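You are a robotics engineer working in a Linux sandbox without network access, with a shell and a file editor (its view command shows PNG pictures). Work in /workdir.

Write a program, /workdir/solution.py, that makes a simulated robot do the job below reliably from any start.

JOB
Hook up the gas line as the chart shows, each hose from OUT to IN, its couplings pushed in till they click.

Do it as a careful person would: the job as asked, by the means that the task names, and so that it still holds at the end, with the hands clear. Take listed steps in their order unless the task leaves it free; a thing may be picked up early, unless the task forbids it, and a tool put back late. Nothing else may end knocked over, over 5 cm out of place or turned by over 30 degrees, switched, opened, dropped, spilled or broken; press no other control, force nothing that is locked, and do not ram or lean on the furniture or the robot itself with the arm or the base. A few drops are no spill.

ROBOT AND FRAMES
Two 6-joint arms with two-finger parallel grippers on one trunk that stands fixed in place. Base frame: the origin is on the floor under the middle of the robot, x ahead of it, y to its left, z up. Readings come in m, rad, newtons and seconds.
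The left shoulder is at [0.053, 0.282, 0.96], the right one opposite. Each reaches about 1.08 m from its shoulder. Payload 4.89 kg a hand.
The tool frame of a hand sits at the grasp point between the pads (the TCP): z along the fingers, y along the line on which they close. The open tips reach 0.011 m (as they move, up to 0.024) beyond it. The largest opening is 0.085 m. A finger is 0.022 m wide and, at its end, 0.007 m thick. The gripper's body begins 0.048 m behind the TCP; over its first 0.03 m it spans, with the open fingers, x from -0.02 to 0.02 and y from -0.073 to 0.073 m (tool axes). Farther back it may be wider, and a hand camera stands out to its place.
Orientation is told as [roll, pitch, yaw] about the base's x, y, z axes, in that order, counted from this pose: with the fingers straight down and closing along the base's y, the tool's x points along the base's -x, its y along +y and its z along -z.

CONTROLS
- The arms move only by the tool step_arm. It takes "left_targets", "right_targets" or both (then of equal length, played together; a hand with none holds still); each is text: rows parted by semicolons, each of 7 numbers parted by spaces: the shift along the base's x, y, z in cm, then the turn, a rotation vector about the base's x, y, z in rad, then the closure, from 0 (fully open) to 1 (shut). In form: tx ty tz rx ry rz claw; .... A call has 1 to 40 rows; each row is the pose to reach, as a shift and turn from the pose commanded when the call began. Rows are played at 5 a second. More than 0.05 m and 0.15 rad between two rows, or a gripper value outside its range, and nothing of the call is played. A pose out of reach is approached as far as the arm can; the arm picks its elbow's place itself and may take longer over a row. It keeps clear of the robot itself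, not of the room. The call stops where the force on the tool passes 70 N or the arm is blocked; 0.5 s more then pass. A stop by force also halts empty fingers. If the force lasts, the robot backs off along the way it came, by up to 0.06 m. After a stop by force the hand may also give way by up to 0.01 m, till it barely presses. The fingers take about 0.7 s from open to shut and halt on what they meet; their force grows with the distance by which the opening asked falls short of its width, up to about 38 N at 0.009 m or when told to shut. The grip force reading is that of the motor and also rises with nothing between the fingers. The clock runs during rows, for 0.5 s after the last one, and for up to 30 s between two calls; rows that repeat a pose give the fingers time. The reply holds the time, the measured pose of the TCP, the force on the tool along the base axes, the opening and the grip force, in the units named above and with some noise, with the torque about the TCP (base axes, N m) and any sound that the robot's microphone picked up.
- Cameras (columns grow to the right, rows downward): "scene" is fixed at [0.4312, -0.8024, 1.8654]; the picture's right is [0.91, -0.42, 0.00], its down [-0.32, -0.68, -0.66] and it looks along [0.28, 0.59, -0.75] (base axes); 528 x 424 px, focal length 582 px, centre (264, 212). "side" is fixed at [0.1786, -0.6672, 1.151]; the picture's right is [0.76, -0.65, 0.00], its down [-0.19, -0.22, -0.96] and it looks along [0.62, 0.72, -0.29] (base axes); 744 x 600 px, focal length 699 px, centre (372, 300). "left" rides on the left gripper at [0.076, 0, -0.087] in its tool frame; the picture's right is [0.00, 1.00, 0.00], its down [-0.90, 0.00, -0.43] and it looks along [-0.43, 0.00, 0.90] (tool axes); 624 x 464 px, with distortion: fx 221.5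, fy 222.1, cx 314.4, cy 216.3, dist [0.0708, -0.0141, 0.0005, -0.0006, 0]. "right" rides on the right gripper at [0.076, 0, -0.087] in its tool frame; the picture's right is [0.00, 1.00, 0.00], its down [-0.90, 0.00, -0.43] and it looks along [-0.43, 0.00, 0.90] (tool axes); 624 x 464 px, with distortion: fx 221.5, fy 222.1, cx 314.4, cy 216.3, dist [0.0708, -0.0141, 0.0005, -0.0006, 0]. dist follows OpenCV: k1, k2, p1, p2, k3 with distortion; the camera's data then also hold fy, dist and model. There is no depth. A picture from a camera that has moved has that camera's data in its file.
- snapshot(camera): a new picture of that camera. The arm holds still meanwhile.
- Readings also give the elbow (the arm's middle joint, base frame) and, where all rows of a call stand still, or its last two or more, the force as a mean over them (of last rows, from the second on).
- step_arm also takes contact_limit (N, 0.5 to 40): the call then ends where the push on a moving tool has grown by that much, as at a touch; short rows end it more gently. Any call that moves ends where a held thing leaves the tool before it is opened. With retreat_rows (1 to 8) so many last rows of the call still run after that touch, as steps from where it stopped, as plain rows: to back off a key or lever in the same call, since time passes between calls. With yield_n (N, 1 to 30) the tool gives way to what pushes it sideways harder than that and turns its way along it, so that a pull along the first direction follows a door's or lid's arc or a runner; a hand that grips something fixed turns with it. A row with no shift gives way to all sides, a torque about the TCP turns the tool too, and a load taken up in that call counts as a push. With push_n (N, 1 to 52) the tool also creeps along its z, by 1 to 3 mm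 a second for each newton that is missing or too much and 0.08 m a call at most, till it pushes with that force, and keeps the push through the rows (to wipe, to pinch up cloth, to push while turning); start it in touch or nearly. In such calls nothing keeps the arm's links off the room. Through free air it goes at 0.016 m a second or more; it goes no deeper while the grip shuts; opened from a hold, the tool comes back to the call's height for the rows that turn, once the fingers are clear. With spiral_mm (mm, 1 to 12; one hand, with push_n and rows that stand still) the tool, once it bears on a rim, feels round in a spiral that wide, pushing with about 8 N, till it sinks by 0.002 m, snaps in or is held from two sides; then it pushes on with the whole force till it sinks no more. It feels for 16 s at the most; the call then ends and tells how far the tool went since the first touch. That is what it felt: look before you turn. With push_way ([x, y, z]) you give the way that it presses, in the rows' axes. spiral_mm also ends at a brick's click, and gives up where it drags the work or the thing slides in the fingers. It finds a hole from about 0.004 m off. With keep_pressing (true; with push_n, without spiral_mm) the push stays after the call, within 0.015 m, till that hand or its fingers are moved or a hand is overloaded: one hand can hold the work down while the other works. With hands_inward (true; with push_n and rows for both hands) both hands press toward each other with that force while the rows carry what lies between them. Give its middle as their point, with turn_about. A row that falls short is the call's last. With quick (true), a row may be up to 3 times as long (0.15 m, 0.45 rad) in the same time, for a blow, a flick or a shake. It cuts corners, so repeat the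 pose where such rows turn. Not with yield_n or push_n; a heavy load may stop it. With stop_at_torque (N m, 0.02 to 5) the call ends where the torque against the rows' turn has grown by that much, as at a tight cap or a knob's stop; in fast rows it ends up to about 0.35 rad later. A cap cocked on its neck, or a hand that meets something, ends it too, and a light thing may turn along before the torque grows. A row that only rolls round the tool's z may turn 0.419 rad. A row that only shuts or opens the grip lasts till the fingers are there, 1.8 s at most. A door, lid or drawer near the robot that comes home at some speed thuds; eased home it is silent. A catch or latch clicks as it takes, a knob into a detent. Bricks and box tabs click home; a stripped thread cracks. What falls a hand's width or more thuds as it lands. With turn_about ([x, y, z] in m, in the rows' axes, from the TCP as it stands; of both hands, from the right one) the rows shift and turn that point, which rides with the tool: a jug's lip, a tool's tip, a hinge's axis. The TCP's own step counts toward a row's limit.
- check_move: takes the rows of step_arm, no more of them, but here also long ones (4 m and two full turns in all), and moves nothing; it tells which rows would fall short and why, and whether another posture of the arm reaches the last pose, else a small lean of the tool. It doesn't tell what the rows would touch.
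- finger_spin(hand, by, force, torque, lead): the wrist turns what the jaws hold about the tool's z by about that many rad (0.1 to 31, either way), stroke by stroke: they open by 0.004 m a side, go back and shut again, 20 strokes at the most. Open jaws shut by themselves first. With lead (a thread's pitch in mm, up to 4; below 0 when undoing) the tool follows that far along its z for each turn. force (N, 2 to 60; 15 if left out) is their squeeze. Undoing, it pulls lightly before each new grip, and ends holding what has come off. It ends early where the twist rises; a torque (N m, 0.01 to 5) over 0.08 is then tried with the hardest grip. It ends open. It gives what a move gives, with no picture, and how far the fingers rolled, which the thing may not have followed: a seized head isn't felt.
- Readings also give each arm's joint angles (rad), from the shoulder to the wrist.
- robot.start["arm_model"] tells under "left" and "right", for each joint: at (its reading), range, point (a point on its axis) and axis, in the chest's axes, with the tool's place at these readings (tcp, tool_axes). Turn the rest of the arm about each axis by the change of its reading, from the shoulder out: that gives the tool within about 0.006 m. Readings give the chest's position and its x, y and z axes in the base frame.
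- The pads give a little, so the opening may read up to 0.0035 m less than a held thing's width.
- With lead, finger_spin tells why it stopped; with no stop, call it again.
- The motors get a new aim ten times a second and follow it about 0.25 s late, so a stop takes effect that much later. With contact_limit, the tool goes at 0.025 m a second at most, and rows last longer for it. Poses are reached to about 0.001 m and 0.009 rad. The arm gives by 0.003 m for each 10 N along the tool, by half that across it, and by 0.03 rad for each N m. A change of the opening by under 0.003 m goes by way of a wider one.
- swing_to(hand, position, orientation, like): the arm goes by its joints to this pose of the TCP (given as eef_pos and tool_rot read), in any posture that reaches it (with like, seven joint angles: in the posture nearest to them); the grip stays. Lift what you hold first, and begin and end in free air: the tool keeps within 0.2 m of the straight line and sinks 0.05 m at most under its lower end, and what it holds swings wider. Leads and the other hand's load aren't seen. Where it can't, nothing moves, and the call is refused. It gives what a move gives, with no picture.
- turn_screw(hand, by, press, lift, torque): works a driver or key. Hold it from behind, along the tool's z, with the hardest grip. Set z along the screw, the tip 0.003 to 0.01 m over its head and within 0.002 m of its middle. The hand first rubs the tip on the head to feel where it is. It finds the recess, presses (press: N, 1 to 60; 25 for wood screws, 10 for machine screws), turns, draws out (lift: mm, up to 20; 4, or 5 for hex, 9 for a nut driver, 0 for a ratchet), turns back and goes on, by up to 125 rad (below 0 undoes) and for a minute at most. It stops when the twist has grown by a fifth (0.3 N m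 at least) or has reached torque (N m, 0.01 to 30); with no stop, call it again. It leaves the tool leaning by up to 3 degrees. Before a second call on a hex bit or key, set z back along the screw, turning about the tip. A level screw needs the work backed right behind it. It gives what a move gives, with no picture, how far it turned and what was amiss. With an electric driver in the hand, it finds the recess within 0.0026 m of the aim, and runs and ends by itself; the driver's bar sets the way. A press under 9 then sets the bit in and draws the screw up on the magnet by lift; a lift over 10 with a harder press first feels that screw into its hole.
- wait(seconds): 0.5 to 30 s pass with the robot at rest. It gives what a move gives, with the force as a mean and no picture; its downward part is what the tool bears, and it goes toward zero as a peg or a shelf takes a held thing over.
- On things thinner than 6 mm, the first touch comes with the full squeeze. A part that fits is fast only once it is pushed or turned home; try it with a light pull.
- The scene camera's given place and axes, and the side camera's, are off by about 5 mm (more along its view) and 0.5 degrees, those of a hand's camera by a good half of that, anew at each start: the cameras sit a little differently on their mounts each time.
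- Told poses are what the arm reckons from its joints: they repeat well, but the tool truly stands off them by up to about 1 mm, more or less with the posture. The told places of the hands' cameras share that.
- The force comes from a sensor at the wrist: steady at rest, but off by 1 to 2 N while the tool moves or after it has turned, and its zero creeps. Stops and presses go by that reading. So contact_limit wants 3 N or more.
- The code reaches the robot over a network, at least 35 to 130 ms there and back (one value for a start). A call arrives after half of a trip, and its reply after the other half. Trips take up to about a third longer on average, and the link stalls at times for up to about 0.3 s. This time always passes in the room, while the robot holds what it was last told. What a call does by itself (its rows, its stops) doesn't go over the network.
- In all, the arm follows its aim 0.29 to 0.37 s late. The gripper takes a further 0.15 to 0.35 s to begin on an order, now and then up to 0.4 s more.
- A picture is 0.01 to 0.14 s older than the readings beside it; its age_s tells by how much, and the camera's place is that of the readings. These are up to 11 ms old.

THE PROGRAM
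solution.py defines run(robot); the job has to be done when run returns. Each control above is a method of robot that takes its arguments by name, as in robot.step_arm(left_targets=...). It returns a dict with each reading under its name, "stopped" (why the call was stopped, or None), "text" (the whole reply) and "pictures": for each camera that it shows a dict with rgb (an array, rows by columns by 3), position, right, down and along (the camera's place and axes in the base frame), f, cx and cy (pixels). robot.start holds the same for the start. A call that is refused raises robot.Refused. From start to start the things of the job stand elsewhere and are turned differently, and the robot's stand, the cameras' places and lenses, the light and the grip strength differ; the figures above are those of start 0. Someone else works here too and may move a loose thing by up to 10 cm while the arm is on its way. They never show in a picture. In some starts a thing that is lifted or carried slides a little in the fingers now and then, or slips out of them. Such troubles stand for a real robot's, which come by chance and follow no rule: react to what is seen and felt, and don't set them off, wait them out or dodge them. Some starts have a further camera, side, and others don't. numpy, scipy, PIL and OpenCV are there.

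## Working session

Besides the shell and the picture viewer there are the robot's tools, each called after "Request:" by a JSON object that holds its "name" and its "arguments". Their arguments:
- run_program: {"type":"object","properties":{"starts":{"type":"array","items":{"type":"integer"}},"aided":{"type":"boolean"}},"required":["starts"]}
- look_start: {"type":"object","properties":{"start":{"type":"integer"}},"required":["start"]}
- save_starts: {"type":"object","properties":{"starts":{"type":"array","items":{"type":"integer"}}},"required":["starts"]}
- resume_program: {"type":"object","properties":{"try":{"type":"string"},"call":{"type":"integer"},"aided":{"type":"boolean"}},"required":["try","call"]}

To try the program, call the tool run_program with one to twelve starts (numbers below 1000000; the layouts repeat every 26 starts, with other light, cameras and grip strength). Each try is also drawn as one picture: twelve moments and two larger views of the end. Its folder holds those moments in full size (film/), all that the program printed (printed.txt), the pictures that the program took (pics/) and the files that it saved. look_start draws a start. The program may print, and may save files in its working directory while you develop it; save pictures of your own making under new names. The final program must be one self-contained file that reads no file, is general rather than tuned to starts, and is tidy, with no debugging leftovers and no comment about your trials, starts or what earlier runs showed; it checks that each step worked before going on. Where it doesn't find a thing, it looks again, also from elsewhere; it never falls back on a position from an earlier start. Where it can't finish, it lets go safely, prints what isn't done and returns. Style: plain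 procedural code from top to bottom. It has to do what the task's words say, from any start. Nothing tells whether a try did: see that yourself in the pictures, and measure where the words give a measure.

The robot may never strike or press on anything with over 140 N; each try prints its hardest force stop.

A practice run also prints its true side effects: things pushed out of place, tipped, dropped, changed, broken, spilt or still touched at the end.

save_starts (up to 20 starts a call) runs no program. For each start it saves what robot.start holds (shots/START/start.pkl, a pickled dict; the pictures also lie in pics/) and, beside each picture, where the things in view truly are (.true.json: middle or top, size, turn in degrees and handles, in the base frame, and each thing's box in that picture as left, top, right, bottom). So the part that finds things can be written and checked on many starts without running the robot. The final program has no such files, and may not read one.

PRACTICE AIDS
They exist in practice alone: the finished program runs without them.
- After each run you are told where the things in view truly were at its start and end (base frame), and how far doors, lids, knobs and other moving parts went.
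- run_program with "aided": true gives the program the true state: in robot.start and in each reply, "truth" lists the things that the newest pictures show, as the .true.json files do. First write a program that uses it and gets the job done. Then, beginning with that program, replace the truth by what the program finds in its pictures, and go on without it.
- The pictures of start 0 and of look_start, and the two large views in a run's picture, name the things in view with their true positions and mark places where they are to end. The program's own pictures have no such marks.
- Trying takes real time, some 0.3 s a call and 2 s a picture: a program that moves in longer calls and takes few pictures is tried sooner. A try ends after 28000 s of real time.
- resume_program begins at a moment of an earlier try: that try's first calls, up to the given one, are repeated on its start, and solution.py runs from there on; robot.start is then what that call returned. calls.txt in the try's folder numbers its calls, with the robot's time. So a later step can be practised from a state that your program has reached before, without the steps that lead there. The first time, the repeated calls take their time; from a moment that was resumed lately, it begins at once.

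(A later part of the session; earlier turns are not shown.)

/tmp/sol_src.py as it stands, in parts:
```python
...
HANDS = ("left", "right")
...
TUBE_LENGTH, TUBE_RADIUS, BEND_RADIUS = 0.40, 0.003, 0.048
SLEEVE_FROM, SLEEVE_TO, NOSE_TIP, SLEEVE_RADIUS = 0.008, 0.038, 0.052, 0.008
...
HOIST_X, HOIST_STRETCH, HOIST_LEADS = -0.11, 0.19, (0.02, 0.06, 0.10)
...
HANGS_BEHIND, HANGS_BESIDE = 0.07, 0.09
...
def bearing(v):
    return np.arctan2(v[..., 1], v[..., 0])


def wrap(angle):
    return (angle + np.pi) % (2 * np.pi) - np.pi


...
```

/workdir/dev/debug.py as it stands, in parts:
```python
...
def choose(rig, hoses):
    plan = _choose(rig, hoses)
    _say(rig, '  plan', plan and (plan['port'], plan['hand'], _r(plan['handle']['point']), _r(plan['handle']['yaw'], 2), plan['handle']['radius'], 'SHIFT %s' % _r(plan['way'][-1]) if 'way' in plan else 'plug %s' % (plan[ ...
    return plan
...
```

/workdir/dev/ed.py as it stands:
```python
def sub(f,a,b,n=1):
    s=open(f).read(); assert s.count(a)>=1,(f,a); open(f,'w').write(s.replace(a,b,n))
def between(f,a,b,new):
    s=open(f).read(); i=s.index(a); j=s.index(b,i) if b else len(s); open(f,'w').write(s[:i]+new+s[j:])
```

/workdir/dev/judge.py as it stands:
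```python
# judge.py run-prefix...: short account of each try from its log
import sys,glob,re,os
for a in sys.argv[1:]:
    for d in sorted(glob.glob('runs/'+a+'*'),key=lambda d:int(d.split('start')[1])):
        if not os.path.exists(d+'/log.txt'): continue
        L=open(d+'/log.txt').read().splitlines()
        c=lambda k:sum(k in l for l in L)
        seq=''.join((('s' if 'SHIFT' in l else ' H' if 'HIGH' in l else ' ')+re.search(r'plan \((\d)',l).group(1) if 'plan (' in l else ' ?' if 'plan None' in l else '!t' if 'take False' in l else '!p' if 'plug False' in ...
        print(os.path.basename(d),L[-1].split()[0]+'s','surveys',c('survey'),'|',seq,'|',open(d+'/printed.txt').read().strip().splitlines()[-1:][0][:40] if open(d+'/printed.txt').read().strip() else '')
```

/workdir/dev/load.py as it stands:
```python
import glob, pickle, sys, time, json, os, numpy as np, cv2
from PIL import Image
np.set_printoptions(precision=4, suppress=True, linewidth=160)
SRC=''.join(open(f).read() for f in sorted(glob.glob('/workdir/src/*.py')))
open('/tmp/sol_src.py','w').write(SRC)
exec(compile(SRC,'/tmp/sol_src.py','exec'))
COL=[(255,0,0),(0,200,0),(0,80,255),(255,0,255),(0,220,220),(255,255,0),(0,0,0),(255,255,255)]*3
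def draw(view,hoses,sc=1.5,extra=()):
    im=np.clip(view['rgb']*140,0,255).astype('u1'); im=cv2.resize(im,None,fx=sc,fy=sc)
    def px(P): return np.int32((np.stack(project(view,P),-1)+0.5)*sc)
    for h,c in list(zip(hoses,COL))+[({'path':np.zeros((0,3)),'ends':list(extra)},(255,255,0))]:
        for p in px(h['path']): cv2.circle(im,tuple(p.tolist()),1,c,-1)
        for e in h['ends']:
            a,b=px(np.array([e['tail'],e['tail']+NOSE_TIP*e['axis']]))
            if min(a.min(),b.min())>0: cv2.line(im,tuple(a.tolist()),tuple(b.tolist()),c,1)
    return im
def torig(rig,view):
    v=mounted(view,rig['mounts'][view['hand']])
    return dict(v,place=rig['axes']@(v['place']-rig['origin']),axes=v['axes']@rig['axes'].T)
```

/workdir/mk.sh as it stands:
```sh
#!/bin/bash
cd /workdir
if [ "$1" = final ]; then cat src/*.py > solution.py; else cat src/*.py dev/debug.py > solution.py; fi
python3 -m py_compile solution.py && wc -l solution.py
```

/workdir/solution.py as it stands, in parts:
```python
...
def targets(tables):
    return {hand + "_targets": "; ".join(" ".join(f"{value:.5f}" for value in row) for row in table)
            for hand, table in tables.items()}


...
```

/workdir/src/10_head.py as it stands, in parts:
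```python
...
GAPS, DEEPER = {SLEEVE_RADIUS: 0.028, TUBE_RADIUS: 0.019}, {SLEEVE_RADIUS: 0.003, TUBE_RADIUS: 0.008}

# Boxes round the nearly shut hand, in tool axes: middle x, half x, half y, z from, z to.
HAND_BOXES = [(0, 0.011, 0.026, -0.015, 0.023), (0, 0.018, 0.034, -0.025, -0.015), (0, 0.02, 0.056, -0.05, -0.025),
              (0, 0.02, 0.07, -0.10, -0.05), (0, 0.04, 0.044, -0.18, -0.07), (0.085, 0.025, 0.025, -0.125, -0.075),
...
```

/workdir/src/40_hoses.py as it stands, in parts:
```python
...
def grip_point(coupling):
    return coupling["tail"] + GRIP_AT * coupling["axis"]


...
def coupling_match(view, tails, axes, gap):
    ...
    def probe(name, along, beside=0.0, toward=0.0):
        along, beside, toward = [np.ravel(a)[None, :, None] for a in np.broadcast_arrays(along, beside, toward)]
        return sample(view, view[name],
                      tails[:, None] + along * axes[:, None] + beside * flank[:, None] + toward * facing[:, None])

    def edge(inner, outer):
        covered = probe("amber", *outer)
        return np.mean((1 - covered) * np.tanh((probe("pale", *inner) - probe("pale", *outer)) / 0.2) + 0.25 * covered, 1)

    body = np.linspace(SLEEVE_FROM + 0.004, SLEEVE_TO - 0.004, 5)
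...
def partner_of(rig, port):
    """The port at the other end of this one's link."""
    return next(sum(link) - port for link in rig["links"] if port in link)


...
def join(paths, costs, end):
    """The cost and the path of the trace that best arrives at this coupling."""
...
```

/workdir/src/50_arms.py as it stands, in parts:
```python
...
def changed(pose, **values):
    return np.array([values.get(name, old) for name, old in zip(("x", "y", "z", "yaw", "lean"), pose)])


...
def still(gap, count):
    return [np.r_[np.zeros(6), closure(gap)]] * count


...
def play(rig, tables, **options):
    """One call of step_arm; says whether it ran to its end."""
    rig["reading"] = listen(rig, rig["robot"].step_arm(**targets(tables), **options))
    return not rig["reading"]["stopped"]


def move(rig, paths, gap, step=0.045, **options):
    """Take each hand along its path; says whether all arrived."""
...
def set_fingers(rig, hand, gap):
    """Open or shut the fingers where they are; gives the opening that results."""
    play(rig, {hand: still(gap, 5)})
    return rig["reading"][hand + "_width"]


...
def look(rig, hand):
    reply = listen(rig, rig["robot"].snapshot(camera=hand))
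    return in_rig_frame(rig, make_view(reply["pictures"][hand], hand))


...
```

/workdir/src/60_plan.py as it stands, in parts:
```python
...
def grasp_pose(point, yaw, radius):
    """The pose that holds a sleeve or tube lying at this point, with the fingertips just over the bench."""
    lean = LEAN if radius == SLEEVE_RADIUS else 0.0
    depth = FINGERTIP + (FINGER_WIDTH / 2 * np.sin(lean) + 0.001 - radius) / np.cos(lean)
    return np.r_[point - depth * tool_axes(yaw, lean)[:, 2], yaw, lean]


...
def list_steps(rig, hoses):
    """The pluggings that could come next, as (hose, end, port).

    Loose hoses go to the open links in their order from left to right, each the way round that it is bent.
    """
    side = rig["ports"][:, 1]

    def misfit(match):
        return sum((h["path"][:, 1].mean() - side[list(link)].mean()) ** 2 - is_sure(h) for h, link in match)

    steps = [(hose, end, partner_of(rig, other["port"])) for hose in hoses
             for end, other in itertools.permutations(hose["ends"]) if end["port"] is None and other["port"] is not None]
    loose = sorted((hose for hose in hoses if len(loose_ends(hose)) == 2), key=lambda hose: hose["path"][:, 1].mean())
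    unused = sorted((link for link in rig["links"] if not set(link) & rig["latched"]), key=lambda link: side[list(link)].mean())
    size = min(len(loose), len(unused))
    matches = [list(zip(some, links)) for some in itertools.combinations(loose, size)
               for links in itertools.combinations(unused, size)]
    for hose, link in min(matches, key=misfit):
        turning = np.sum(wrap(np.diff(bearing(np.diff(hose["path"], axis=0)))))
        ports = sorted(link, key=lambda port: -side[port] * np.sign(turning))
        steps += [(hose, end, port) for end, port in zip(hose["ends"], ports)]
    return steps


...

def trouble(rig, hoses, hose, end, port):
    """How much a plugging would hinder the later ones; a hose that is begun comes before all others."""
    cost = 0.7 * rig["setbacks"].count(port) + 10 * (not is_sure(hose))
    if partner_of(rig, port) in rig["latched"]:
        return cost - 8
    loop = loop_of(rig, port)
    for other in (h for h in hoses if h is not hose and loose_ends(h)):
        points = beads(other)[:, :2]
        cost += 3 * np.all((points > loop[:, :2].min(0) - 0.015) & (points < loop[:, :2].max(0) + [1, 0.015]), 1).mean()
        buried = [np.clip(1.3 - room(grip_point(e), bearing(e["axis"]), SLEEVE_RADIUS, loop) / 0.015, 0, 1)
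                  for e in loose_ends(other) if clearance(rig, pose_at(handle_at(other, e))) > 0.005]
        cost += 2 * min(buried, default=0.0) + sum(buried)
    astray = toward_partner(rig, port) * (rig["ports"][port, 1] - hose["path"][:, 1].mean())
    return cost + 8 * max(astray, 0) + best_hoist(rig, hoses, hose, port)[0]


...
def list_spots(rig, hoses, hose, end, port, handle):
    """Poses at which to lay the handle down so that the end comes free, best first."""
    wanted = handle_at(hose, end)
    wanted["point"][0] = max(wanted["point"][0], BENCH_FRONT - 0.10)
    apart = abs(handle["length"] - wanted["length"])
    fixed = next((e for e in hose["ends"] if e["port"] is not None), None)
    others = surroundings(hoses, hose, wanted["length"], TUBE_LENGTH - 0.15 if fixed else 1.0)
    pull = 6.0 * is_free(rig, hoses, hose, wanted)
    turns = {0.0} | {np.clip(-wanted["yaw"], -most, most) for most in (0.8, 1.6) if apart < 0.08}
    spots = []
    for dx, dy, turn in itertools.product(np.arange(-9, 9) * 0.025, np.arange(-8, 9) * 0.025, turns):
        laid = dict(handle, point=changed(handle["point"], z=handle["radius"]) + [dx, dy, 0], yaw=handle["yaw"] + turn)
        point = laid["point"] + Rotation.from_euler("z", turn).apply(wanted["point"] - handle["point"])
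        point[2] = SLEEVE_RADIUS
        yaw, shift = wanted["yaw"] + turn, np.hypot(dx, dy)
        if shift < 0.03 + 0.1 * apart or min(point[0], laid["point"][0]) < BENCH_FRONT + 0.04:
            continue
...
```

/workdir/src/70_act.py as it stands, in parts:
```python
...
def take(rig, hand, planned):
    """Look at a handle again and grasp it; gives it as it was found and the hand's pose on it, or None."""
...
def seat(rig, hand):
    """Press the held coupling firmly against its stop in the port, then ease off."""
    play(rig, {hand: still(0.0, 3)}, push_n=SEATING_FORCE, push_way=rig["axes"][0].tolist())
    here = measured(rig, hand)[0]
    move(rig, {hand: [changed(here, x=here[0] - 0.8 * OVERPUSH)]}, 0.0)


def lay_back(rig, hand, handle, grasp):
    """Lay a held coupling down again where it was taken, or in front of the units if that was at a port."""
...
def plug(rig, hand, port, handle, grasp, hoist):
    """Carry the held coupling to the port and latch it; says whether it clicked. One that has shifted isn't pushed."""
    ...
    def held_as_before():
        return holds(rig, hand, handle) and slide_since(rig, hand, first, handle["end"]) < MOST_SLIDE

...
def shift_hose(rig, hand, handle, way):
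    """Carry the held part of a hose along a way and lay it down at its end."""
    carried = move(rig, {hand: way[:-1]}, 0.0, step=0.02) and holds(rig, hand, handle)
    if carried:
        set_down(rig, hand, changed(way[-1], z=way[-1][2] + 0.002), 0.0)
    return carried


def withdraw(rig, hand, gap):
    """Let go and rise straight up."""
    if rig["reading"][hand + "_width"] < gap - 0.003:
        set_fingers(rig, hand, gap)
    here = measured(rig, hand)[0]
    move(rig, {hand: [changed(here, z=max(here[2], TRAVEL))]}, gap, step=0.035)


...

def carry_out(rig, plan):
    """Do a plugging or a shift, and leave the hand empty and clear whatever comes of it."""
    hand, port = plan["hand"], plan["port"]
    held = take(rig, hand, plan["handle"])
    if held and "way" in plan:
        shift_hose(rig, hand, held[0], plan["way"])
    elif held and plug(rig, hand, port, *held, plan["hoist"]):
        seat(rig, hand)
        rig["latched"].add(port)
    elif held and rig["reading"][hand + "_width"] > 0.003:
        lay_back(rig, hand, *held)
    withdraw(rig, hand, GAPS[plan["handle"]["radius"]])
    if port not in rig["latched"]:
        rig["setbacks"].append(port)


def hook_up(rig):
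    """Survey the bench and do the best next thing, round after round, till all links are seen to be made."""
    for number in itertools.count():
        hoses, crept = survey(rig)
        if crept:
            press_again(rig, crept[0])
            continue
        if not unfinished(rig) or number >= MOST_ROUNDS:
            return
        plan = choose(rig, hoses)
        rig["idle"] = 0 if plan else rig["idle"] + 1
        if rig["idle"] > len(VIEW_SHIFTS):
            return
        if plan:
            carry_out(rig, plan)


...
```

```bash
cd /workdir && grep -c thud runs/02[236]*/log.txt | grep -v ":0"; for r in $(grep -l thud runs/026*/log.txt); do echo == $r; grep -B5 -A2 thud $r | cut -c1-230 | grep -v "ports\|unreach"; done | head -60; ./mk.sh && echo "CREPT = -0.01" >> solution.py
```

```text
runs/022_start131/log.txt:1
runs/023_start27/log.txt:1
runs/023_start31/log.txt:1
runs/026_start161/log.txt:1
runs/026_start213/log.txt:2
== runs/026_start161/log.txt
209 d10 survey [2, 4, 6] <4 (-185,103,8|1.1|1.0) c13 m34> <(-53,252,10|0.6|0.9) (-80,289,8|1.5|1.0) c9 m46> <(73,-415,9|0.2|0.9) (84,-316,3|0.2|0.0) c14 m0> <(-174,116,37|-2.2|0.4) (-262,247,3|-2.7|0.0) c99 m0>
220 d11 survey [2, 4, 6] <4 (-186,104,8|1.1|0.9) c12 m43> <(60,-320,9|0.1|0.8) (72,-416,8|0.1|1.0) c11 m44> <(-53,251,11|0.6|0.8) (-81,288,8|1.5|0.8) c10 m45>
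220   plan (1, 'left', [-0.195, 0.085, 0.003], 1.06, 0.003, 'SHIFT [-0.245, 0.085, 0.024, -0.035, 0.0]') [(1, -8.0), (5, 0.0), (7, 2.4), (0, 5.8), (3, 3.5)]
226   d12 close ([-0.3, 0.2, 0.0], 3.0, None)
248      [] [-0.041, 0.16, 0.28, -0.004, -0.148] [-0.2, -0.6, -0.4] 0.0851 ['heard: thud']
252 d13 survey [2, 4, 6] <4 (-122,172,9|0.8|1.0) c13 m32> <(-53,251,10|0.6|0.9) (-80,289,8|1.5|1.0) c9 m46> <(73,-415,10|0.2|0.9) (83,-318,3|0.1|0.0) c13 m0> <(-112,190,10|-1.8|0.4) (34,269,3|0.2|0.0) c96 m0>
== runs/026_start213/log.txt
203 d10 survey [2, 4, 6] <4 (-156,158,8|0.9|0.8) c13 m31> <(-52,256,9|0.5|0.9) (-74,296,8|1.4|0.9) c11 m26> <(74,-415,10|0.2|0.9) (82,-309,3|0.4|0.0) c13 m0> <(-150,172,8|-1.8|0.3) (-98,130,3|-1.8|0.0) c86 m0>
213 d11 survey [2, 4, 6] <4 (-156,158,8|0.9|0.8) c13 m24> <(62,-320,9|0.2|0.8) (74,-416,8|0.1|1.0) c11 m44> <(-52,255,10|0.5|0.8) (-74,296,8|1.4|0.7) c11 m44>
213   plan (1, 'left', [-0.18, 0.126, 0.003], 0.94, 0.003, 'SHIFT [-0.205, 0.076, 0.024, 0.017, 0.0]') [(1, -8.0), (5, 0.0), (7, 1.7), (0, 5.8), (3, 4.3)]
219   d12 close ([-0.6, 0.4, 0.0], 3.0, None)
240      [] [-0.04, 0.16, 0.28, -0.001, -0.15] [-0.2, 0.0, -0.4] 0.085 ['heard: thud']
243 d13 survey [2, 4, 6] <4 (-82,173,9|0.7|0.9) c12 m43> <(-70,239,10|0.5|0.8) (-87,279,8|1.3|0.9) c10 m45> <(74,-415,10|0.2|0.9) (84,-313,13|0.3|0.0) c13 m0>
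--
747 d43 survey [1, 2, 3, 4, 5, 6, 7] <(-56,156,9|0.6|0.5) 3 c24 m31>
747   plan (0, 'right', [-0.151, -0.016, 0.012], 0.0, 0.003, 'SHIFT [-0.126, 0.059, 0.024, 0.002, 0.0]') [(0, -6.6)]
754   d44 close ([-0.0, 1.1, 0.0], 12.3, None)
764      [] [-0.126, 0.058, 0.085, 0.006, -0.0] [0.3, -0.6, -0.3] 0.0047 ['heard: pop']
775      [] [-0.04, 0.16, 0.281, -0.002, -0.15] [-0.2, 0.0, -0.3] 0.0853 ['heard: thud']
787 d45 survey [1, 2, 3, 5, 6, 7] <(-23,-123,22|-0.6|0.5) (-183,181,9|1.6|0.9) c19 m36> <1 (-3,40,42|0.0|0.0) c23 m0> <3 (-3,162,41|0.2|0.0) c24 m0>
1420 solution.py
```

Request:
{"name": "run_program", "arguments": {"starts": [213]}}

```text
start 213: the program ran to its end; ended at 688 s after 365 calls; force stops 0; side effects: none; picture: runs/027_start213/film.png
truly, at the start (base frame, m): amber hose middle [0.738, 0.302, 0.731]; hose coupling middle [0.818, 0.395, 0.733], turned -64.0 degrees; hose coupling middle [0.864, 0.312, 0.733], turned -65.0 degrees; amber hose middle [0.685, 0.208, 0.731]; hose coupling middle [0.784, 0.133, 0.733], turned -150.0 degrees; hose coupling middle [0.702, 0.083, 0.733], turned -151.0 degrees; amber hose middle [0.828, -0.396, 0.729]; hose coupling middle [0.936, -0.333, 0.733], turned -83.0 degrees; hose coupling middle [0.949, -0.428, 0.733], turned -83.0 degrees; amber hose middle [0.685, -0.12, 0.729]; hose coupling middle [0.633, -0.006, 0.733], turned 2.0 degrees; hose coupling middle [0.729, -0.003, 0.733], turned 2.0 degrees
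truly, at the end (base frame, m): amber hose middle [0.751, 0.128, 0.754]; hose coupling middle [0.857, 0.024, 0.767], turned 90.0 degrees; hose coupling middle [0.857, 0.23, 0.767], turned 89.0 degrees; amber hose middle [0.747, 0.057, 0.746]; hose coupling middle [0.857, 0.139, 0.767], turned -91.0 degrees; hose coupling middle [0.857, -0.024, 0.767], turned -90.0 degrees; amber hose middle [0.746, -0.185, 0.747]; hose coupling middle [0.857, -0.115, 0.767], turned -90.0 degrees; hose coupling middle [0.857, -0.254, 0.767], turned -89.0 degrees; amber hose middle [0.772, -0.057, 0.75]; hose coupling middle [0.857, 0.091, 0.767], turned -90.0 degrees; hose coupling middle [0.857, -0.206, 0.767], turned -90.0 degrees; notebook middle [1.13, 0.47, 0.731], turned -86.0 degrees
The gas line is hooked up as the chart shows.
```

```bash
cd /workdir && python3 dev/judge.py 027; grep -n "ports\|seat\|take\|thud\|pop\|close\|stopped" runs/027_start213/log.txt | cut -c1-200 | head -60
```

```text
027_start213 688s surveys 19 |  2*CREPT 6( slid2.4)( slid2.2)*CREPT H4*CREPT s1 s1 1*CREPT 3*CREPT 0*CREPT 7*CREPT 5*CREPT | The gas line is hooked up as the chart s
1:17   ports   
5:27   d2 close ([-1.5, -1.8, 0.0], 8.0, (0.0, 1.0))
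7:61      ['push_n', 'push_way', 'spiral_mm'] [-0.026, 0.105, 0.061, -0.01, 0.285] [-0.4, 0.1, 0.9] 0.0155 ['the right tool went since the first touch: [0.005, 0.0006, 0.0002]', 'heard: snap', 'stoppe
10:63     seat [1.5, -0.5, 0.1] [-4.8, -2.5, 0.9]
11:74   ports 2:0.8 CREPT 
13:80   d4 close ([0.8, -0.7, 0.0], 41.9, (0.0, 1.0))
15:89     seat [0.1, 0.1, 0.2] [-5.5, -1.6, -0.1]
16:100   ports 2:1.5  
19:106   d6 close ([0.8, -0.5, 0.0], 8.0, (0.0, 1.04))
21:130      ['push_n', 'push_way', 'spiral_mm'] [-0.028, -0.192, 0.062, -0.007, 0.26] [-1.6, -1.2, 0.4] 0.0155 ['the right tool went since the first touch: [0.0053, 0.0002, 0.0019]', 'stopped in row 2
30:135     seat [-0.3, -0.1, -0.3] [-4.8, -1.7, 2.3]
31:146   ports 2:1.4 6:1.3 CREPT 
33:152   d8 close ([0.9, 0.1, 0.0], 41.9, (0.0, 0.97))
35:160     seat [0.2, -0.1, 0.0] [-6.0, -6.5, 2.0]
36:172   ports 2:1.2 6:1.3  
39:179   d10 close ([0.2, -1.1, 0.0], 8.0, (0.0, 1.04))
41:211      ['push_n', 'push_way', 'spiral_mm'] [-0.027, -0.01, 0.062, -0.01, 0.276] [-0.4, -0.5, -0.6] 0.0155 ['the left tool went since the first touch: [0.005, 0.0004, 0.001]', 'stopped in row 2 (l
50:216     seat [-0.1, 0.1, -0.1] [-5.9, -2.0, 0.8]
51:227   ports 2:1.1 4:1.2 6:1.4 CREPT 
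53:234   d12 close ([0.8, 1.3, 0.0], 42.0, (0.0, 1.0))
55:242     seat [0.2, 0.0, 0.1] [-6.1, -6.4, 0.8]
56:253   ports 2:0.7 4:0.7 6:1.5  
59:259   d14 close ([0.3, -0.1, 0.0], 3.0, None)
60:280      [] [-0.04, 0.16, 0.28, 0.005, -0.15] [-0.4, 0.2, 0.2] 0.0853 ['heard: thud']
61:284   ports 2:1.2 4:1.0 6:1.0  
64:290   d16 close ([-0.2, 0.2, 0.0], 3.0, None)
65:314   ports 2:1.0 4:0.8 6:0.9  
68:321   d18 close ([-1.1, 0.5, 0.0], 8.0, (0.0, 1.04))
70:344      ['push_n', 'push_way', 'spiral_mm'] [-0.027, 0.154, 0.062, -0.007, 0.267] [-0.6, -0.3, -1.1] 0.0155 ['the left tool went since the first touch: [0.0031, 0.0005, 0.001]', 'stopped in row 2 
79:349     seat [-0.2, 0.1, -0.3] [-4.2, 0.1, -0.1]
80:360   ports 1:0.9 2:1.2 4:1.4 6:1.2 CREPT 
82:367   d20 close ([1.5, -1.2, 0.0], 42.0, (0.0, 0.99))
84:375     seat [0.2, 0.0, 0.0] [-7.7, 2.0, 0.6]
85:387   ports 1:1.3 2:1.2 4:1.0 6:0.8  
88:392   d22 close ([-1.1, 0.3, -0.5], 8.0, (0.0, 0.81))
90:421      ['push_n', 'push_way', 'spiral_mm'] [-0.027, 0.037, 0.062, 0.006, 0.277] [-0.2, -0.4, 0.1] 0.0155 ['the left tool went since the first touch: [0.0021, -0.0004, 0.0001]', 'stopped in row 2 
99:426     seat [-0.1, -0.0, -0.2] [-8.5, 1.5, 0.8]
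100:437   ports 1:1.1 2:1.4 3:0.2 4:1.3 6:0.8 CREPT 
102:444   d24 close ([1.7, 1.4, 0.0], 42.0, (0.0, 0.99))
104:452     seat [0.3, 0.0, -0.1] [-4.9, -1.6, 0.6]
105:464   ports 1:1.4 2:1.8 3:1.1 4:1.4 6:0.9  
108:469   d26 close ([-0.5, 0.4, 0.0], 8.0, (0.0, 0.98))
110:490      ['push_n', 'push_way', 'spiral_mm'] [-0.028, 0.244, 0.061, 0.008, 0.279] [-0.5, 0.5, 0.4] 0.0155 ['the left tool went since the first touch: [0.0048, -0.0004, 0.0005]', 'stopped in row 2 
119:494     seat [-0.1, 0.1, -0.2] [-3.9, 1.5, -0.2]
120:506   ports 0:0.8 1:1.4 2:0.8 3:0.9 4:1.1 6:1.0 CREPT 
122:512   d28 close ([0.9, -1.2, 0.0], 42.0, (0.0, 1.0))
124:521     seat [-0.0, 0.1, 0.0] [-5.4, 0.3, 1.9]
125:532   ports 0:1.4 1:1.3 2:1.5 3:1.2 4:1.2 6:1.2  
128:538   d30 close ([-0.8, 0.5, -1.6], 8.0, (0.0, 1.05))
130:570      ['push_n', 'push_way', 'spiral_mm'] [-0.028, -0.24, 0.062, -0.024, 0.269] [-0.5, -1.0, 0.0] 0.0155 ['the right tool went since the first touch: [0.005, 0.0003, 0.0011]', 'stopped in row 2
139:575     seat [-0.0, 0.1, -0.1] [-5.0, -1.8, -0.4]
140:586   ports 0:1.6 1:0.7 2:1.0 3:0.8 4:1.1 6:0.8 7:0.8 CREPT 
142:592   d32 close ([1.1, 1.4, 0.0], 42.0, (0.0, 1.0))
144:601     seat [0.1, -0.1, 0.0] [-5.3, -5.9, 0.8]
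145:612   ports 0:1.2 1:1.1 2:1.6 3:0.9 4:1.1 6:1.2 7:1.3  
148:620   d34 close ([-0.8, -0.4, 0.0], 8.0, (0.0, 1.05))
150:645      ['push_n', 'push_way', 'spiral_mm'] [-0.027, -0.102, 0.064, 0.019, 0.225] [-1.3, -0.9, -0.8] 0.0155 ['the right tool went since the first touch: [0.0063, -0.0005, 0.0024]', 'stopped in ro
159:650     seat [-0.1, -0.0, -0.2] [-7.6, -1.2, 0.5]
160:661   ports 0:1.7 1:0.8 2:1.2 3:1.1 4:1.2 5:1.3 6:0.9 7:1.1 CREPT 
162:668   d36 close ([1.6, 0.8, 0.0], 42.1, (0.0, 0.98))
```

View /workdir/runs/027_start213/film.png

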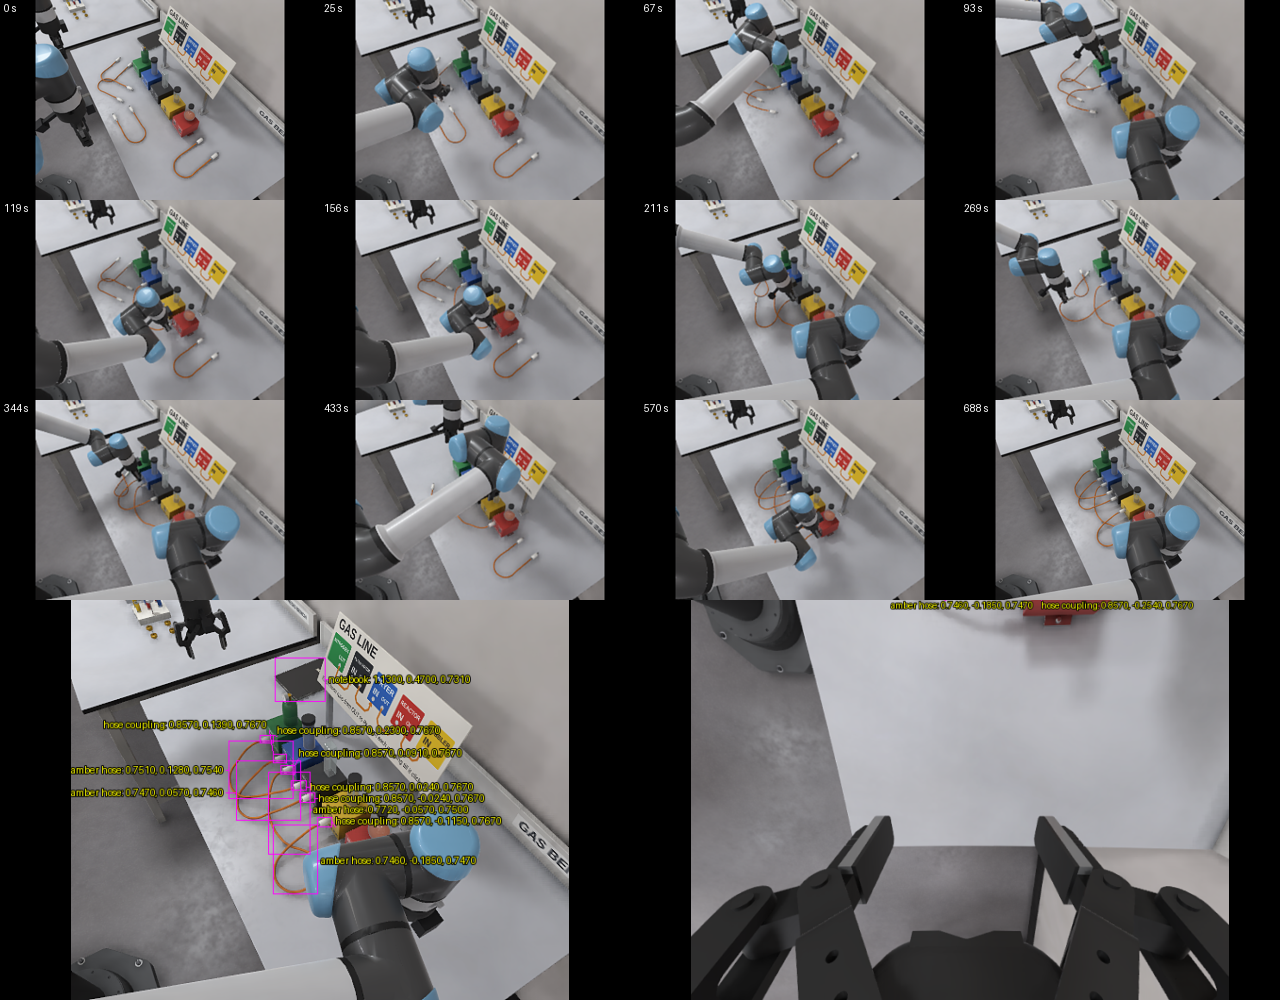

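```bash
cd /workdir && ls runs/027_start213/film; awk '$0 ~ /t=2[5-8][0-9]|  2[5-8][0-9]\./' runs/027_start213/calls.txt | cut -c1-200 | head -30; sed -n 1,3p runs/027_start213/calls.txt | cut -c1-300; sed -n 57,66p runs/027_start213/log.txt | cut -c1-250; python3 dev/show.py 027_start213:13,15,17
```

```text
00_0s.png
01_25s.png
02_67s.png
03_93s.png
04_119s.png
05_156s.png
06_211s.png
07_269s.png
08_344s.png
09_433s.png
10_570s.png
11_688s.png
1 2.5 s step_arm
2 2.5 s snapshot
3 2.6 s snapshot
253 d13 survey [2, 4, 6] <4 (-186,107,8|1.1|1.0) c14 m27> <(75,-414,9|0.2|0.9) (63,-320,8|0.1|1.0) c10 m45> <(-79,292,8|1.4|0.9) (-58,255,9|0.6|0.9) c11 m44>
253   plan (1, 'left', [-0.201, 0.082, 0.003], 1.1, 0.003, 'SHIFT [-0.251, 0.082, 0.024, 0.015, 0.0]') [(1, -8.0), (7, 2.3), (5, 0.0), (3, 3.5), (0, 5.7)]
259   d14 close ([0.3, -0.1, 0.0], 3.0, None)
280      [] [-0.04, 0.16, 0.28, 0.005, -0.15] [-0.4, 0.2, 0.2] 0.0853 ['heard: thud']
284   ports 2:1.2 4:1.0 6:1.0  
284 d15 survey [2, 4, 6] <4 (-117,167,10|0.8|1.0) c14 m31> <(75,-415,10|0.2|0.9) (63,-321,8|0.1|1.0) c11 m44> <(-79,292,8|1.4|0.9) (-58,255,10|0.5|0.9) c10 m45>
284   plan (1, 'left', [-0.185, 0.096, 0.003], 0.87, 0.003, 'SHIFT [-0.235, -0.004, 0.024, 0.869, 0.0]') [(1, -7.3), (7, 1.8), (5, 0.0), (3, 1.1), (0, 3.4)]
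290   d16 close ([-0.2, 0.2, 0.0], 3.0, None)
314   ports 2:1.0 4:0.8 6:0.9  
314 d17 survey [2, 4, 6] <4 (-171,79,8|0.9|1.0) c14 m41> <(74,-414,10|0.2|0.9) (63,-321,8|0.1|1.0) c11 m44> <(-78,292,8|1.4|0.9) (-57,255,10|0.5|0.9) c10 m45>
```

View /workdir/v/a.png

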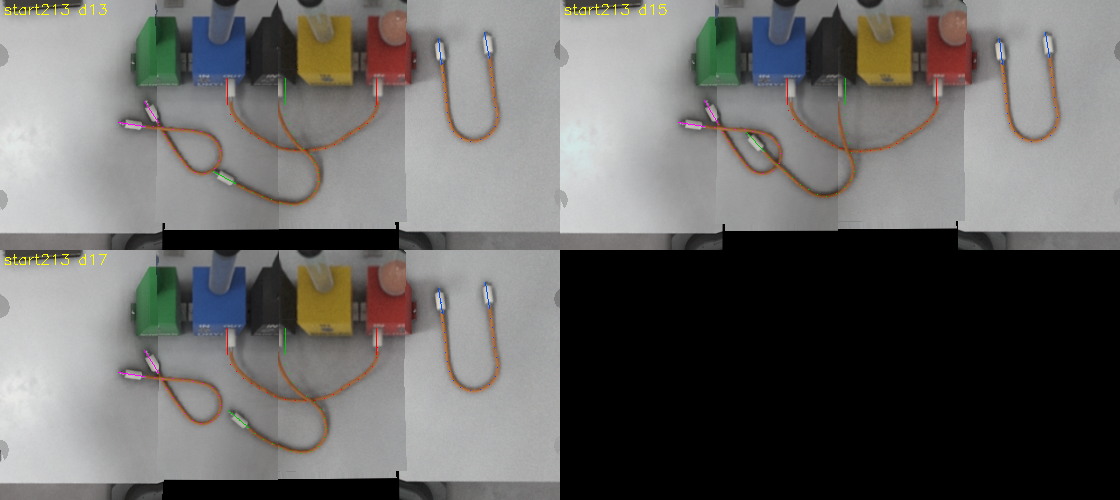

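```bash
cd /workdir && python3 - <<'E'
import glob,re,ast
for f in sorted(glob.glob('runs/01[346]*/log.txt')+glob.glob('runs/02[2367]*/log.txt')):
    if '213' in f and '026' in f or '016_start121' in f: continue
    L=open(f).read().splitlines(); lat=[]
    P=[i for i,l in enumerate(L) if 'plan (' in l]+[len(L)]
    for a,b in zip(P,P[1:]):
        m=re.search(r"plan \((\d), '(\w+)', (\[.*?\]), (\S+), (\S+), 'SHIFT (\[.*?\])",L[a])
        if not m: continue
        s=[l for l in L[:a] if 'survey [' in l][-1]; lat=ast.literal_eval(re.search(r'survey (\[.*?\])',s).group(1))
        port=int(m[1]); partner={0:3,3:0,4:1,1:4,2:6,6:2,7:5,5:7}[port]
        turn=ast.literal_eval(m[6])[3]-float(m[4]); thud=any('thud' in l for l in L[a:b])
        nxt='end' if b==len(L) else ('s' if 'SHIFT' in L[b] else 'P')+re.search(r'plan \((\d)',L[b])[1]
        key=('fixed' if partner in lat else 'loose', 'tube' if m[5]=='0.003' else 'slv', 'turn' if abs(turn)>0.3 else 'no')
        print(*key,'THUD' if thud else '-',nxt[0],f[5:-8],'%.1f'%turn,file=open('/tmp/sh.txt','a'))
E
cut -d' ' -f1-5 /tmp/sh.txt | sort | uniq -c; grep THUD /tmp/sh.txt; rm /tmp/sh.txt
```

```text
     22 fixed tube no - P
     20 fixed tube no - s
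      2 fixed tube no THUD P
      2 fixed tube turn - P
      2 fixed tube turn - s
      1 fixed tube turn THUD P
      2 fixed tube turn THUD s
     14 loose slv turn - P
      2 loose slv turn - s
     15 loose tube no - P
     12 loose tube no - s
      3 loose tube turn - P
fixed tube no THUD P 022_start131 -0.3
fixed tube turn THUD P 023_start27 1.3
fixed tube no THUD P 023_start31 0.0
fixed tube turn THUD s 026_start161 -1.1
fixed tube turn THUD s 027_start213 -1.1
```

```bash
cd /workdir && python3 - <<'E'
import sys; sys.path.insert(0,'dev')
from ed import *
sub('src/60_plan.py','for most in (0.8, 1.6) if apart < 0.08}','for most in (0.8, 1.6) if apart < 0.08 and not fixed}')
sub('src/60_plan.py','''so that the end comes free, best first."""''','''so that the end comes free, best first.

    A hose with one end plugged isn't turned, since it would spring back.
    """''')
sub('src/10_head.py','''
# Boxes round the nearly''','''
# How far they open on laying a hose down, so that its springy tube can't stay wedged between them.
WIDE_GAP = 0.042

# Boxes round the nearly''')
between('src/70_act.py','def carry_out','def hook_up','''def carry_out(rig, plan):
    """Do a plugging or a shift, and leave the hand empty and clear whatever comes of it."""
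    hand, port, gap = plan["hand"], plan["port"], GAPS[plan["handle"]["radius"]]
    held = take(rig, hand, plan["handle"])
    if held and "way" in plan:
        gap = WIDE_GAP if shift_hose(rig, hand, held[0], plan["way"]) else gap
    elif held and plug(rig, hand, port, *held, plan["hoist"]):
        seat(rig, hand)
        rig["latched"].add(port)
    elif held and rig["reading"][hand + "_width"] > 0.003:
        lay_back(rig, hand, *held)
    withdraw(rig, hand, gap)
    if port not in rig["latched"]:
        rig["setbacks"].append(port)


''')
sub('src/70_act.py','''and lay it down at its end."""''','''and lay it down at its end; says whether it stayed in the hand."""''')
E
./mk.sh final; awk 'length>120 {print FILENAME":"FNR": "length": "$0}' src/*.py; python3 -m pyflakes solution.py 2>&1 | head; python3 - <<'E'
import re,ast
s=open('/workdir/solution.py').read(); t=ast.parse(s)
names=[n.id for x in t.body if isinstance(x,ast.Assign) for n in ast.walk(x.targets[0]) if isinstance(n,ast.Name)]+[x.name for x in t.body if isinstance(x,ast.FunctionDef)]
print([n for n in names if len(re.findall(r'\b%s\b'%n,s))<2])
for x in t.body:
    if isinstance(x,ast.FunctionDef):
        used={n.id for n in ast.walk(x) if isinstance(n,ast.Name) and isinstance(n.ctx,ast.Load)}
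        un=[a.arg for a in x.args.args if a.arg not in used]+[n.id for n in ast.walk(x) if isinstance(n,ast.Name) and isinstance(n.ctx,ast.Store) and n.id not in used and n.id!='_']
        if un: print(x.name,un)
E
grep -n "set_fingers\|\"heard\"\|clicked" solution.py; grep -h "heard" runs/027_start213/calls.txt | head -3
```

```text
1314 solution.py
src/30_ports.py:56: 125:         return dict(zip(HANDS, x[:12].reshape(2, 6))), x[12:12 + 3 * count].reshape(-1, 3), x[12 + 3 * count:].reshape(-1, 3)
src/40_hoses.py:45: 122:         return np.mean((1 - covered) * np.tanh((probe("pale", *inner) - probe("pale", *outer)) / 0.2) + 0.25 * covered, 1)
src/40_hoses.py:198: 124:         state = np.c_[places[parent, child] / [0.004, 0.004, 0.006], bearing(new_ways[parent, child]) / 0.25, bends[parent]]
src/40_hoses.py:226: 132:         (cost, path, a, b), back = sorted([(*join(*traces[a], ends[b]), a, b) for a, b in ((i, j), (j, i))], key=lambda way: way[0])
src/40_hoses.py:236: 123:         plans += [plan + (pair,) for plan in plans if len(plan) < len(rig["links"]) and not set(pair) & set(sum(plan, ()))]
src/40_hoses.py:253: 123:     for end in sorted(unpaired, key=lambda end: (end["port"] is None, -end["score"]))[:len(rig["ports"]) - 2 * len(hoses)]:
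src/60_plan.py:60: 123:     return np.c_[start[0] - 3 * depth * share * (1 - share), start[1] + (end[1] - start[1]) * share ** 2 * (3 - 2 * share),
src/60_plan.py:75: 121:              for end, other in itertools.permutations(hose["ends"]) if end["port"] is None and other["port"] is not None]
src/60_plan.py:77: 128:     unused = sorted((link for link in rig["links"] if not set(link) & rig["latched"]), key=lambda link: side[list(link)].mean())
src/60_plan.py:93: 122:     """How crowded it is where a hoisted hose's other end will lie, and the stretch (y from, y to) that is best for it."""
src/60_plan.py:98: 122:         spots = np.array([(HOIST_X - HANGS_BEHIND + dx, y + toward * (lead + HANGS_BESIDE)) for dx in (-0.02, 0.0, 0.02)])
src/60_plan.py:100: 133:         places.append((3 * np.clip(1.4 - gaps / 0.05, 0, 1).mean() + lead, (y + toward * (lead + HOIST_STRETCH), y + toward * lead)))
src/70_act.py:21: 126:     return dict(handle, point=grip_point(fit), yaw=handle["yaw"] + wrap(bearing(fit["axis"]) - bearing(end["axis"])), end=fit)
src/70_act.py:60: 126:     before, now = [np.minimum(sample(first, view["amber"], strip).max(1) / 0.7, 1).sum() for view in (first, look(rig, hand))]
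src/70_act.py:98: 123:     spot = grasp_pose(changed(handle["point"], x=min(handle["point"][0], -0.08), z=SLEEVE_RADIUS), grasp[3], SLEEVE_RADIUS)
src/70_act.py:116: 128:         if not (move(rig, {hand: [changed(ready, z=ready[2] + rise)]}, 0.0, step=0.005, contact_limit=12) and held_as_before()):
python3.13: No module named pyflakes
['run']
trouble ['end']
667:        if line.startswith("heard"):
668:            rig["heard"] += re.findall("snap|pop", line)
693:def set_fingers(rig, hand, gap):
1167:    set_fingers(rig, hand, 0.0)
1178:def clicked(rig):
1179:    return rig["heard"][-1:] == ["snap"]
1187:    return clicked(rig) or nose > rig["ports"][port, 0] + 0.005
1191:    """Level a coupling whose nose is in the bore and push it; says whether it clicked."""
1198:    return clicked(rig)
1219:    """Carry the held coupling to the port and latch it; says whether it clicked. One that has shifted isn't pushed."""
1220:    rig["heard"] = []
1233:            return clicked(rig) or any(held_as_before() and push_home(rig, hand, port, held) for _ in range(2))
1249:        set_fingers(rig, hand, gap)
1299:    rig = {"robot": robot, "reading": robot.start, "heard": [],
```

```bash
cd /workdir && python3 - <<'E'
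import sys; sys.path.insert(0,'dev')
from ed import *
sub('src/30_ports.py','''        return dict(zip(HANDS, x[:12].reshape(2, 6))), x[12:12 + 3 * count].reshape(-1, 3), x[12 + 3 * count:].reshape(-1, 3)
''','''        points = x[12:].reshape(-1, 3)
        return dict(zip(HANDS, x[:12].reshape(2, 6))), points[:count], points[count:]
''')
f='src/40_hoses.py'
sub(f,'''        covered = probe("amber", *outer)
        return np.mean((1 - covered) * np.tanh((probe("pale", *inner) - probe("pale", *outer)) / 0.2) + 0.25 * covered, 1)
''','''        covered, contrast = probe("amber", *outer), probe("pale", *inner) - probe("pale", *outer)
        return np.mean((1 - covered) * np.tanh(contrast / 0.2) + 0.25 * covered, 1)
''')
sub(f,'''bearing(new_ways[parent, child]) / 0.25, bends[parent]]''','''bearing(new_ways[parent, child]) / 0.25,
                      bends[parent]]''')
sub(f,'''        (cost, path, a, b), back = sorted([(*join(*traces[a], ends[b]), a, b) for a, b in ((i, j), (j, i))], key=lambda way: way[0])
''','''        both_ways = [(*join(*traces[a], ends[b]), a, b) for a, b in ((i, j), (j, i))]
        (cost, path, a, b), back = sorted(both_ways, key=lambda way: way[0])
''')
sub(f,'''for plan in plans if len(plan) < len(rig["links"]) and''','''for plan in plans
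                  if len(plan) < len(rig["links"]) and''')
sub(f,'''    for end in sorted(unpaired, key=lambda end: (end["port"] is None, -end["score"]))[:len(rig["ports"]) - 2 * len(hoses)]:
''','''    unpaired.sort(key=lambda end: (end["port"] is None, -end["score"]))
    for end in unpaired[:len(rig["ports"]) - 2 * len(hoses)]:
''')
f='src/60_plan.py'
sub(f,'''    return np.c_[start[0] - 3 * depth * share * (1 - share), start[1] + (end[1] - start[1]) * share ** 2 * (3 - 2 * share),
                 np.zeros(80), np.full(80, TUBE_RADIUS)]
''','''    x = start[0] - 3 * depth * share * (1 - share)
    y = start[1] + (end[1] - start[1]) * share ** 2 * (3 - 2 * share)
    return np.c_[x, y, np.zeros(80), np.full(80, TUBE_RADIUS)]
''')
sub(f,'''    steps = [(hose, end, partner_of(rig, other["port"])) for hose in hoses
             for end, other in itertools.permutations(hose["ends"]) if end["port"] is None and other["port"] is not None]
''','''    steps = [(hose, end, partner_of(rig, other["port"]))
             for hose in hoses for end in loose_ends(hose) for other in hose["ends"] if other["port"] is not None]
''')
sub(f,'''    unused = sorted((link for link in rig["links"] if not set(link) & rig["latched"]), key=lambda link: side[list(link)].mean())
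''','''    unused = [link for link in rig["links"] if not set(link) & rig["latched"]]
    unused.sort(key=lambda link: side[list(link)].mean())
''')
sub(f,'''and the stretch (y from, y to) that is best for it."""''','''and the best stretch (y from, y to) for it."""''')
sub(f,'''        spots = np.array([(HOIST_X - HANGS_BEHIND + dx, y + toward * (lead + HANGS_BESIDE)) for dx in (-0.02, 0.0, 0.02)])
        gaps = np.min(np.linalg.norm(others[:, None, :2] - spots, axis=2), 0, initial=1.0)
        places.append((3 * np.clip(1.4 - gaps / 0.05, 0, 1).mean() + lead, (y + toward * (lead + HOIST_STRETCH), y + toward * lead)))
''','''        spots = [(HOIST_X - HANGS_BEHIND + dx, y + toward * (lead + HANGS_BESIDE)) for dx in (-0.02, 0.0, 0.02)]
        gaps = np.min(np.linalg.norm(others[:, None, :2] - spots, axis=2), 0, initial=1.0)
        stretch = y + toward * (lead + HOIST_STRETCH), y + toward * lead
        places.append((3 * np.clip(1.4 - gaps / 0.05, 0, 1).mean() + lead, stretch))
''')
sub(f,'def trouble(rig, hoses, hose, end, port):','def trouble(rig, hoses, hose, port):')
sub(f,'trouble(rig, hoses, hose, end, port)','trouble(rig, hoses, hose, port)')
sub('dev/debug.py','trouble(rig, hoses, *s)','trouble(rig, hoses, s[0], s[2])')
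f='src/70_act.py'
sub(f,'''    return dict(handle, point=grip_point(fit), yaw=handle["yaw"] + wrap(bearing(fit["axis"]) - bearing(end["axis"])), end=fit)
''','''    turn = wrap(bearing(fit["axis"]) - bearing(end["axis"]))
    return dict(handle, point=grip_point(fit), yaw=handle["yaw"] + turn, end=fit)
''')
sub(f,'''.sum() for view in (first, look(rig, hand))]''','''.sum()
                   for view in (first, look(rig, hand))]''')
sub(f,'''    spot = grasp_pose(changed(handle["point"], x=min(handle["point"][0], -0.08), z=SLEEVE_RADIUS), grasp[3], SLEEVE_RADIUS)
''','''    point = changed(handle["point"], x=min(handle["point"][0], -0.08), z=SLEEVE_RADIUS)
    spot = grasp_pose(point, grasp[3], SLEEVE_RADIUS)
''')
sub(f,'''        if not (move(rig, {hand: [changed(ready, z=ready[2] + rise)]}, 0.0, step=0.005, contact_limit=12) and held_as_before()):
''','''        arrived = move(rig, {hand: [changed(ready, z=ready[2] + rise)]}, 0.0, step=0.005, contact_limit=12)
        if not (arrived and held_as_before()):
''')
sub('src/50_arms.py','''    """Open or shut the fingers where they are; gives the opening that results."""
    play(rig, {hand: still(gap, 5)})
    return rig["reading"][hand + "_width"]
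''','''    """Open or shut the fingers where they are."""
    play(rig, {hand: still(gap, 5)})
''')
E
awk 'length>120 {print FILENAME":"FNR": "length}' src/*.py; python3 dev/t_bench.py 027_start213:13 027_start213:1 | cut -c1-250; ./mk.sh
```

```text
027_start213:13 <2 6 c18 m37> <4 (-186,107,8|1.1|1.0) c14 m27> <(75,-414,9|0.2|0.9) (63,-320,8|0.1|1.0) c10 m45> <(-79,292,8|1.4|0.9) (-58,255,9|0.6|0.9) c11 m44>
    (1, 'left', array([-0.201,  0.082,  0.003]), array([-0.23,  0.06,  0.02,  1.1 ,  0.  ]))
027_start213:1 <(74,-414,10|0.2|0.9) (62,-321,8|0.1|1.0) c11 m44> <(-12,323,9|0.5|1.0) (-58,406,8|0.5|1.0) c8 m40> <(-140,5,8|1.6|0.9) (-236,2,8|1.6|1.0) c9 m46> <(-170,102,8|-1.1|0.9) (-88,153,9|-1.0|0.9) c9 m40>
    (2, 'left', array([-0.236,  0.002,  0.008]), 'plug')
1437 solution.py
```

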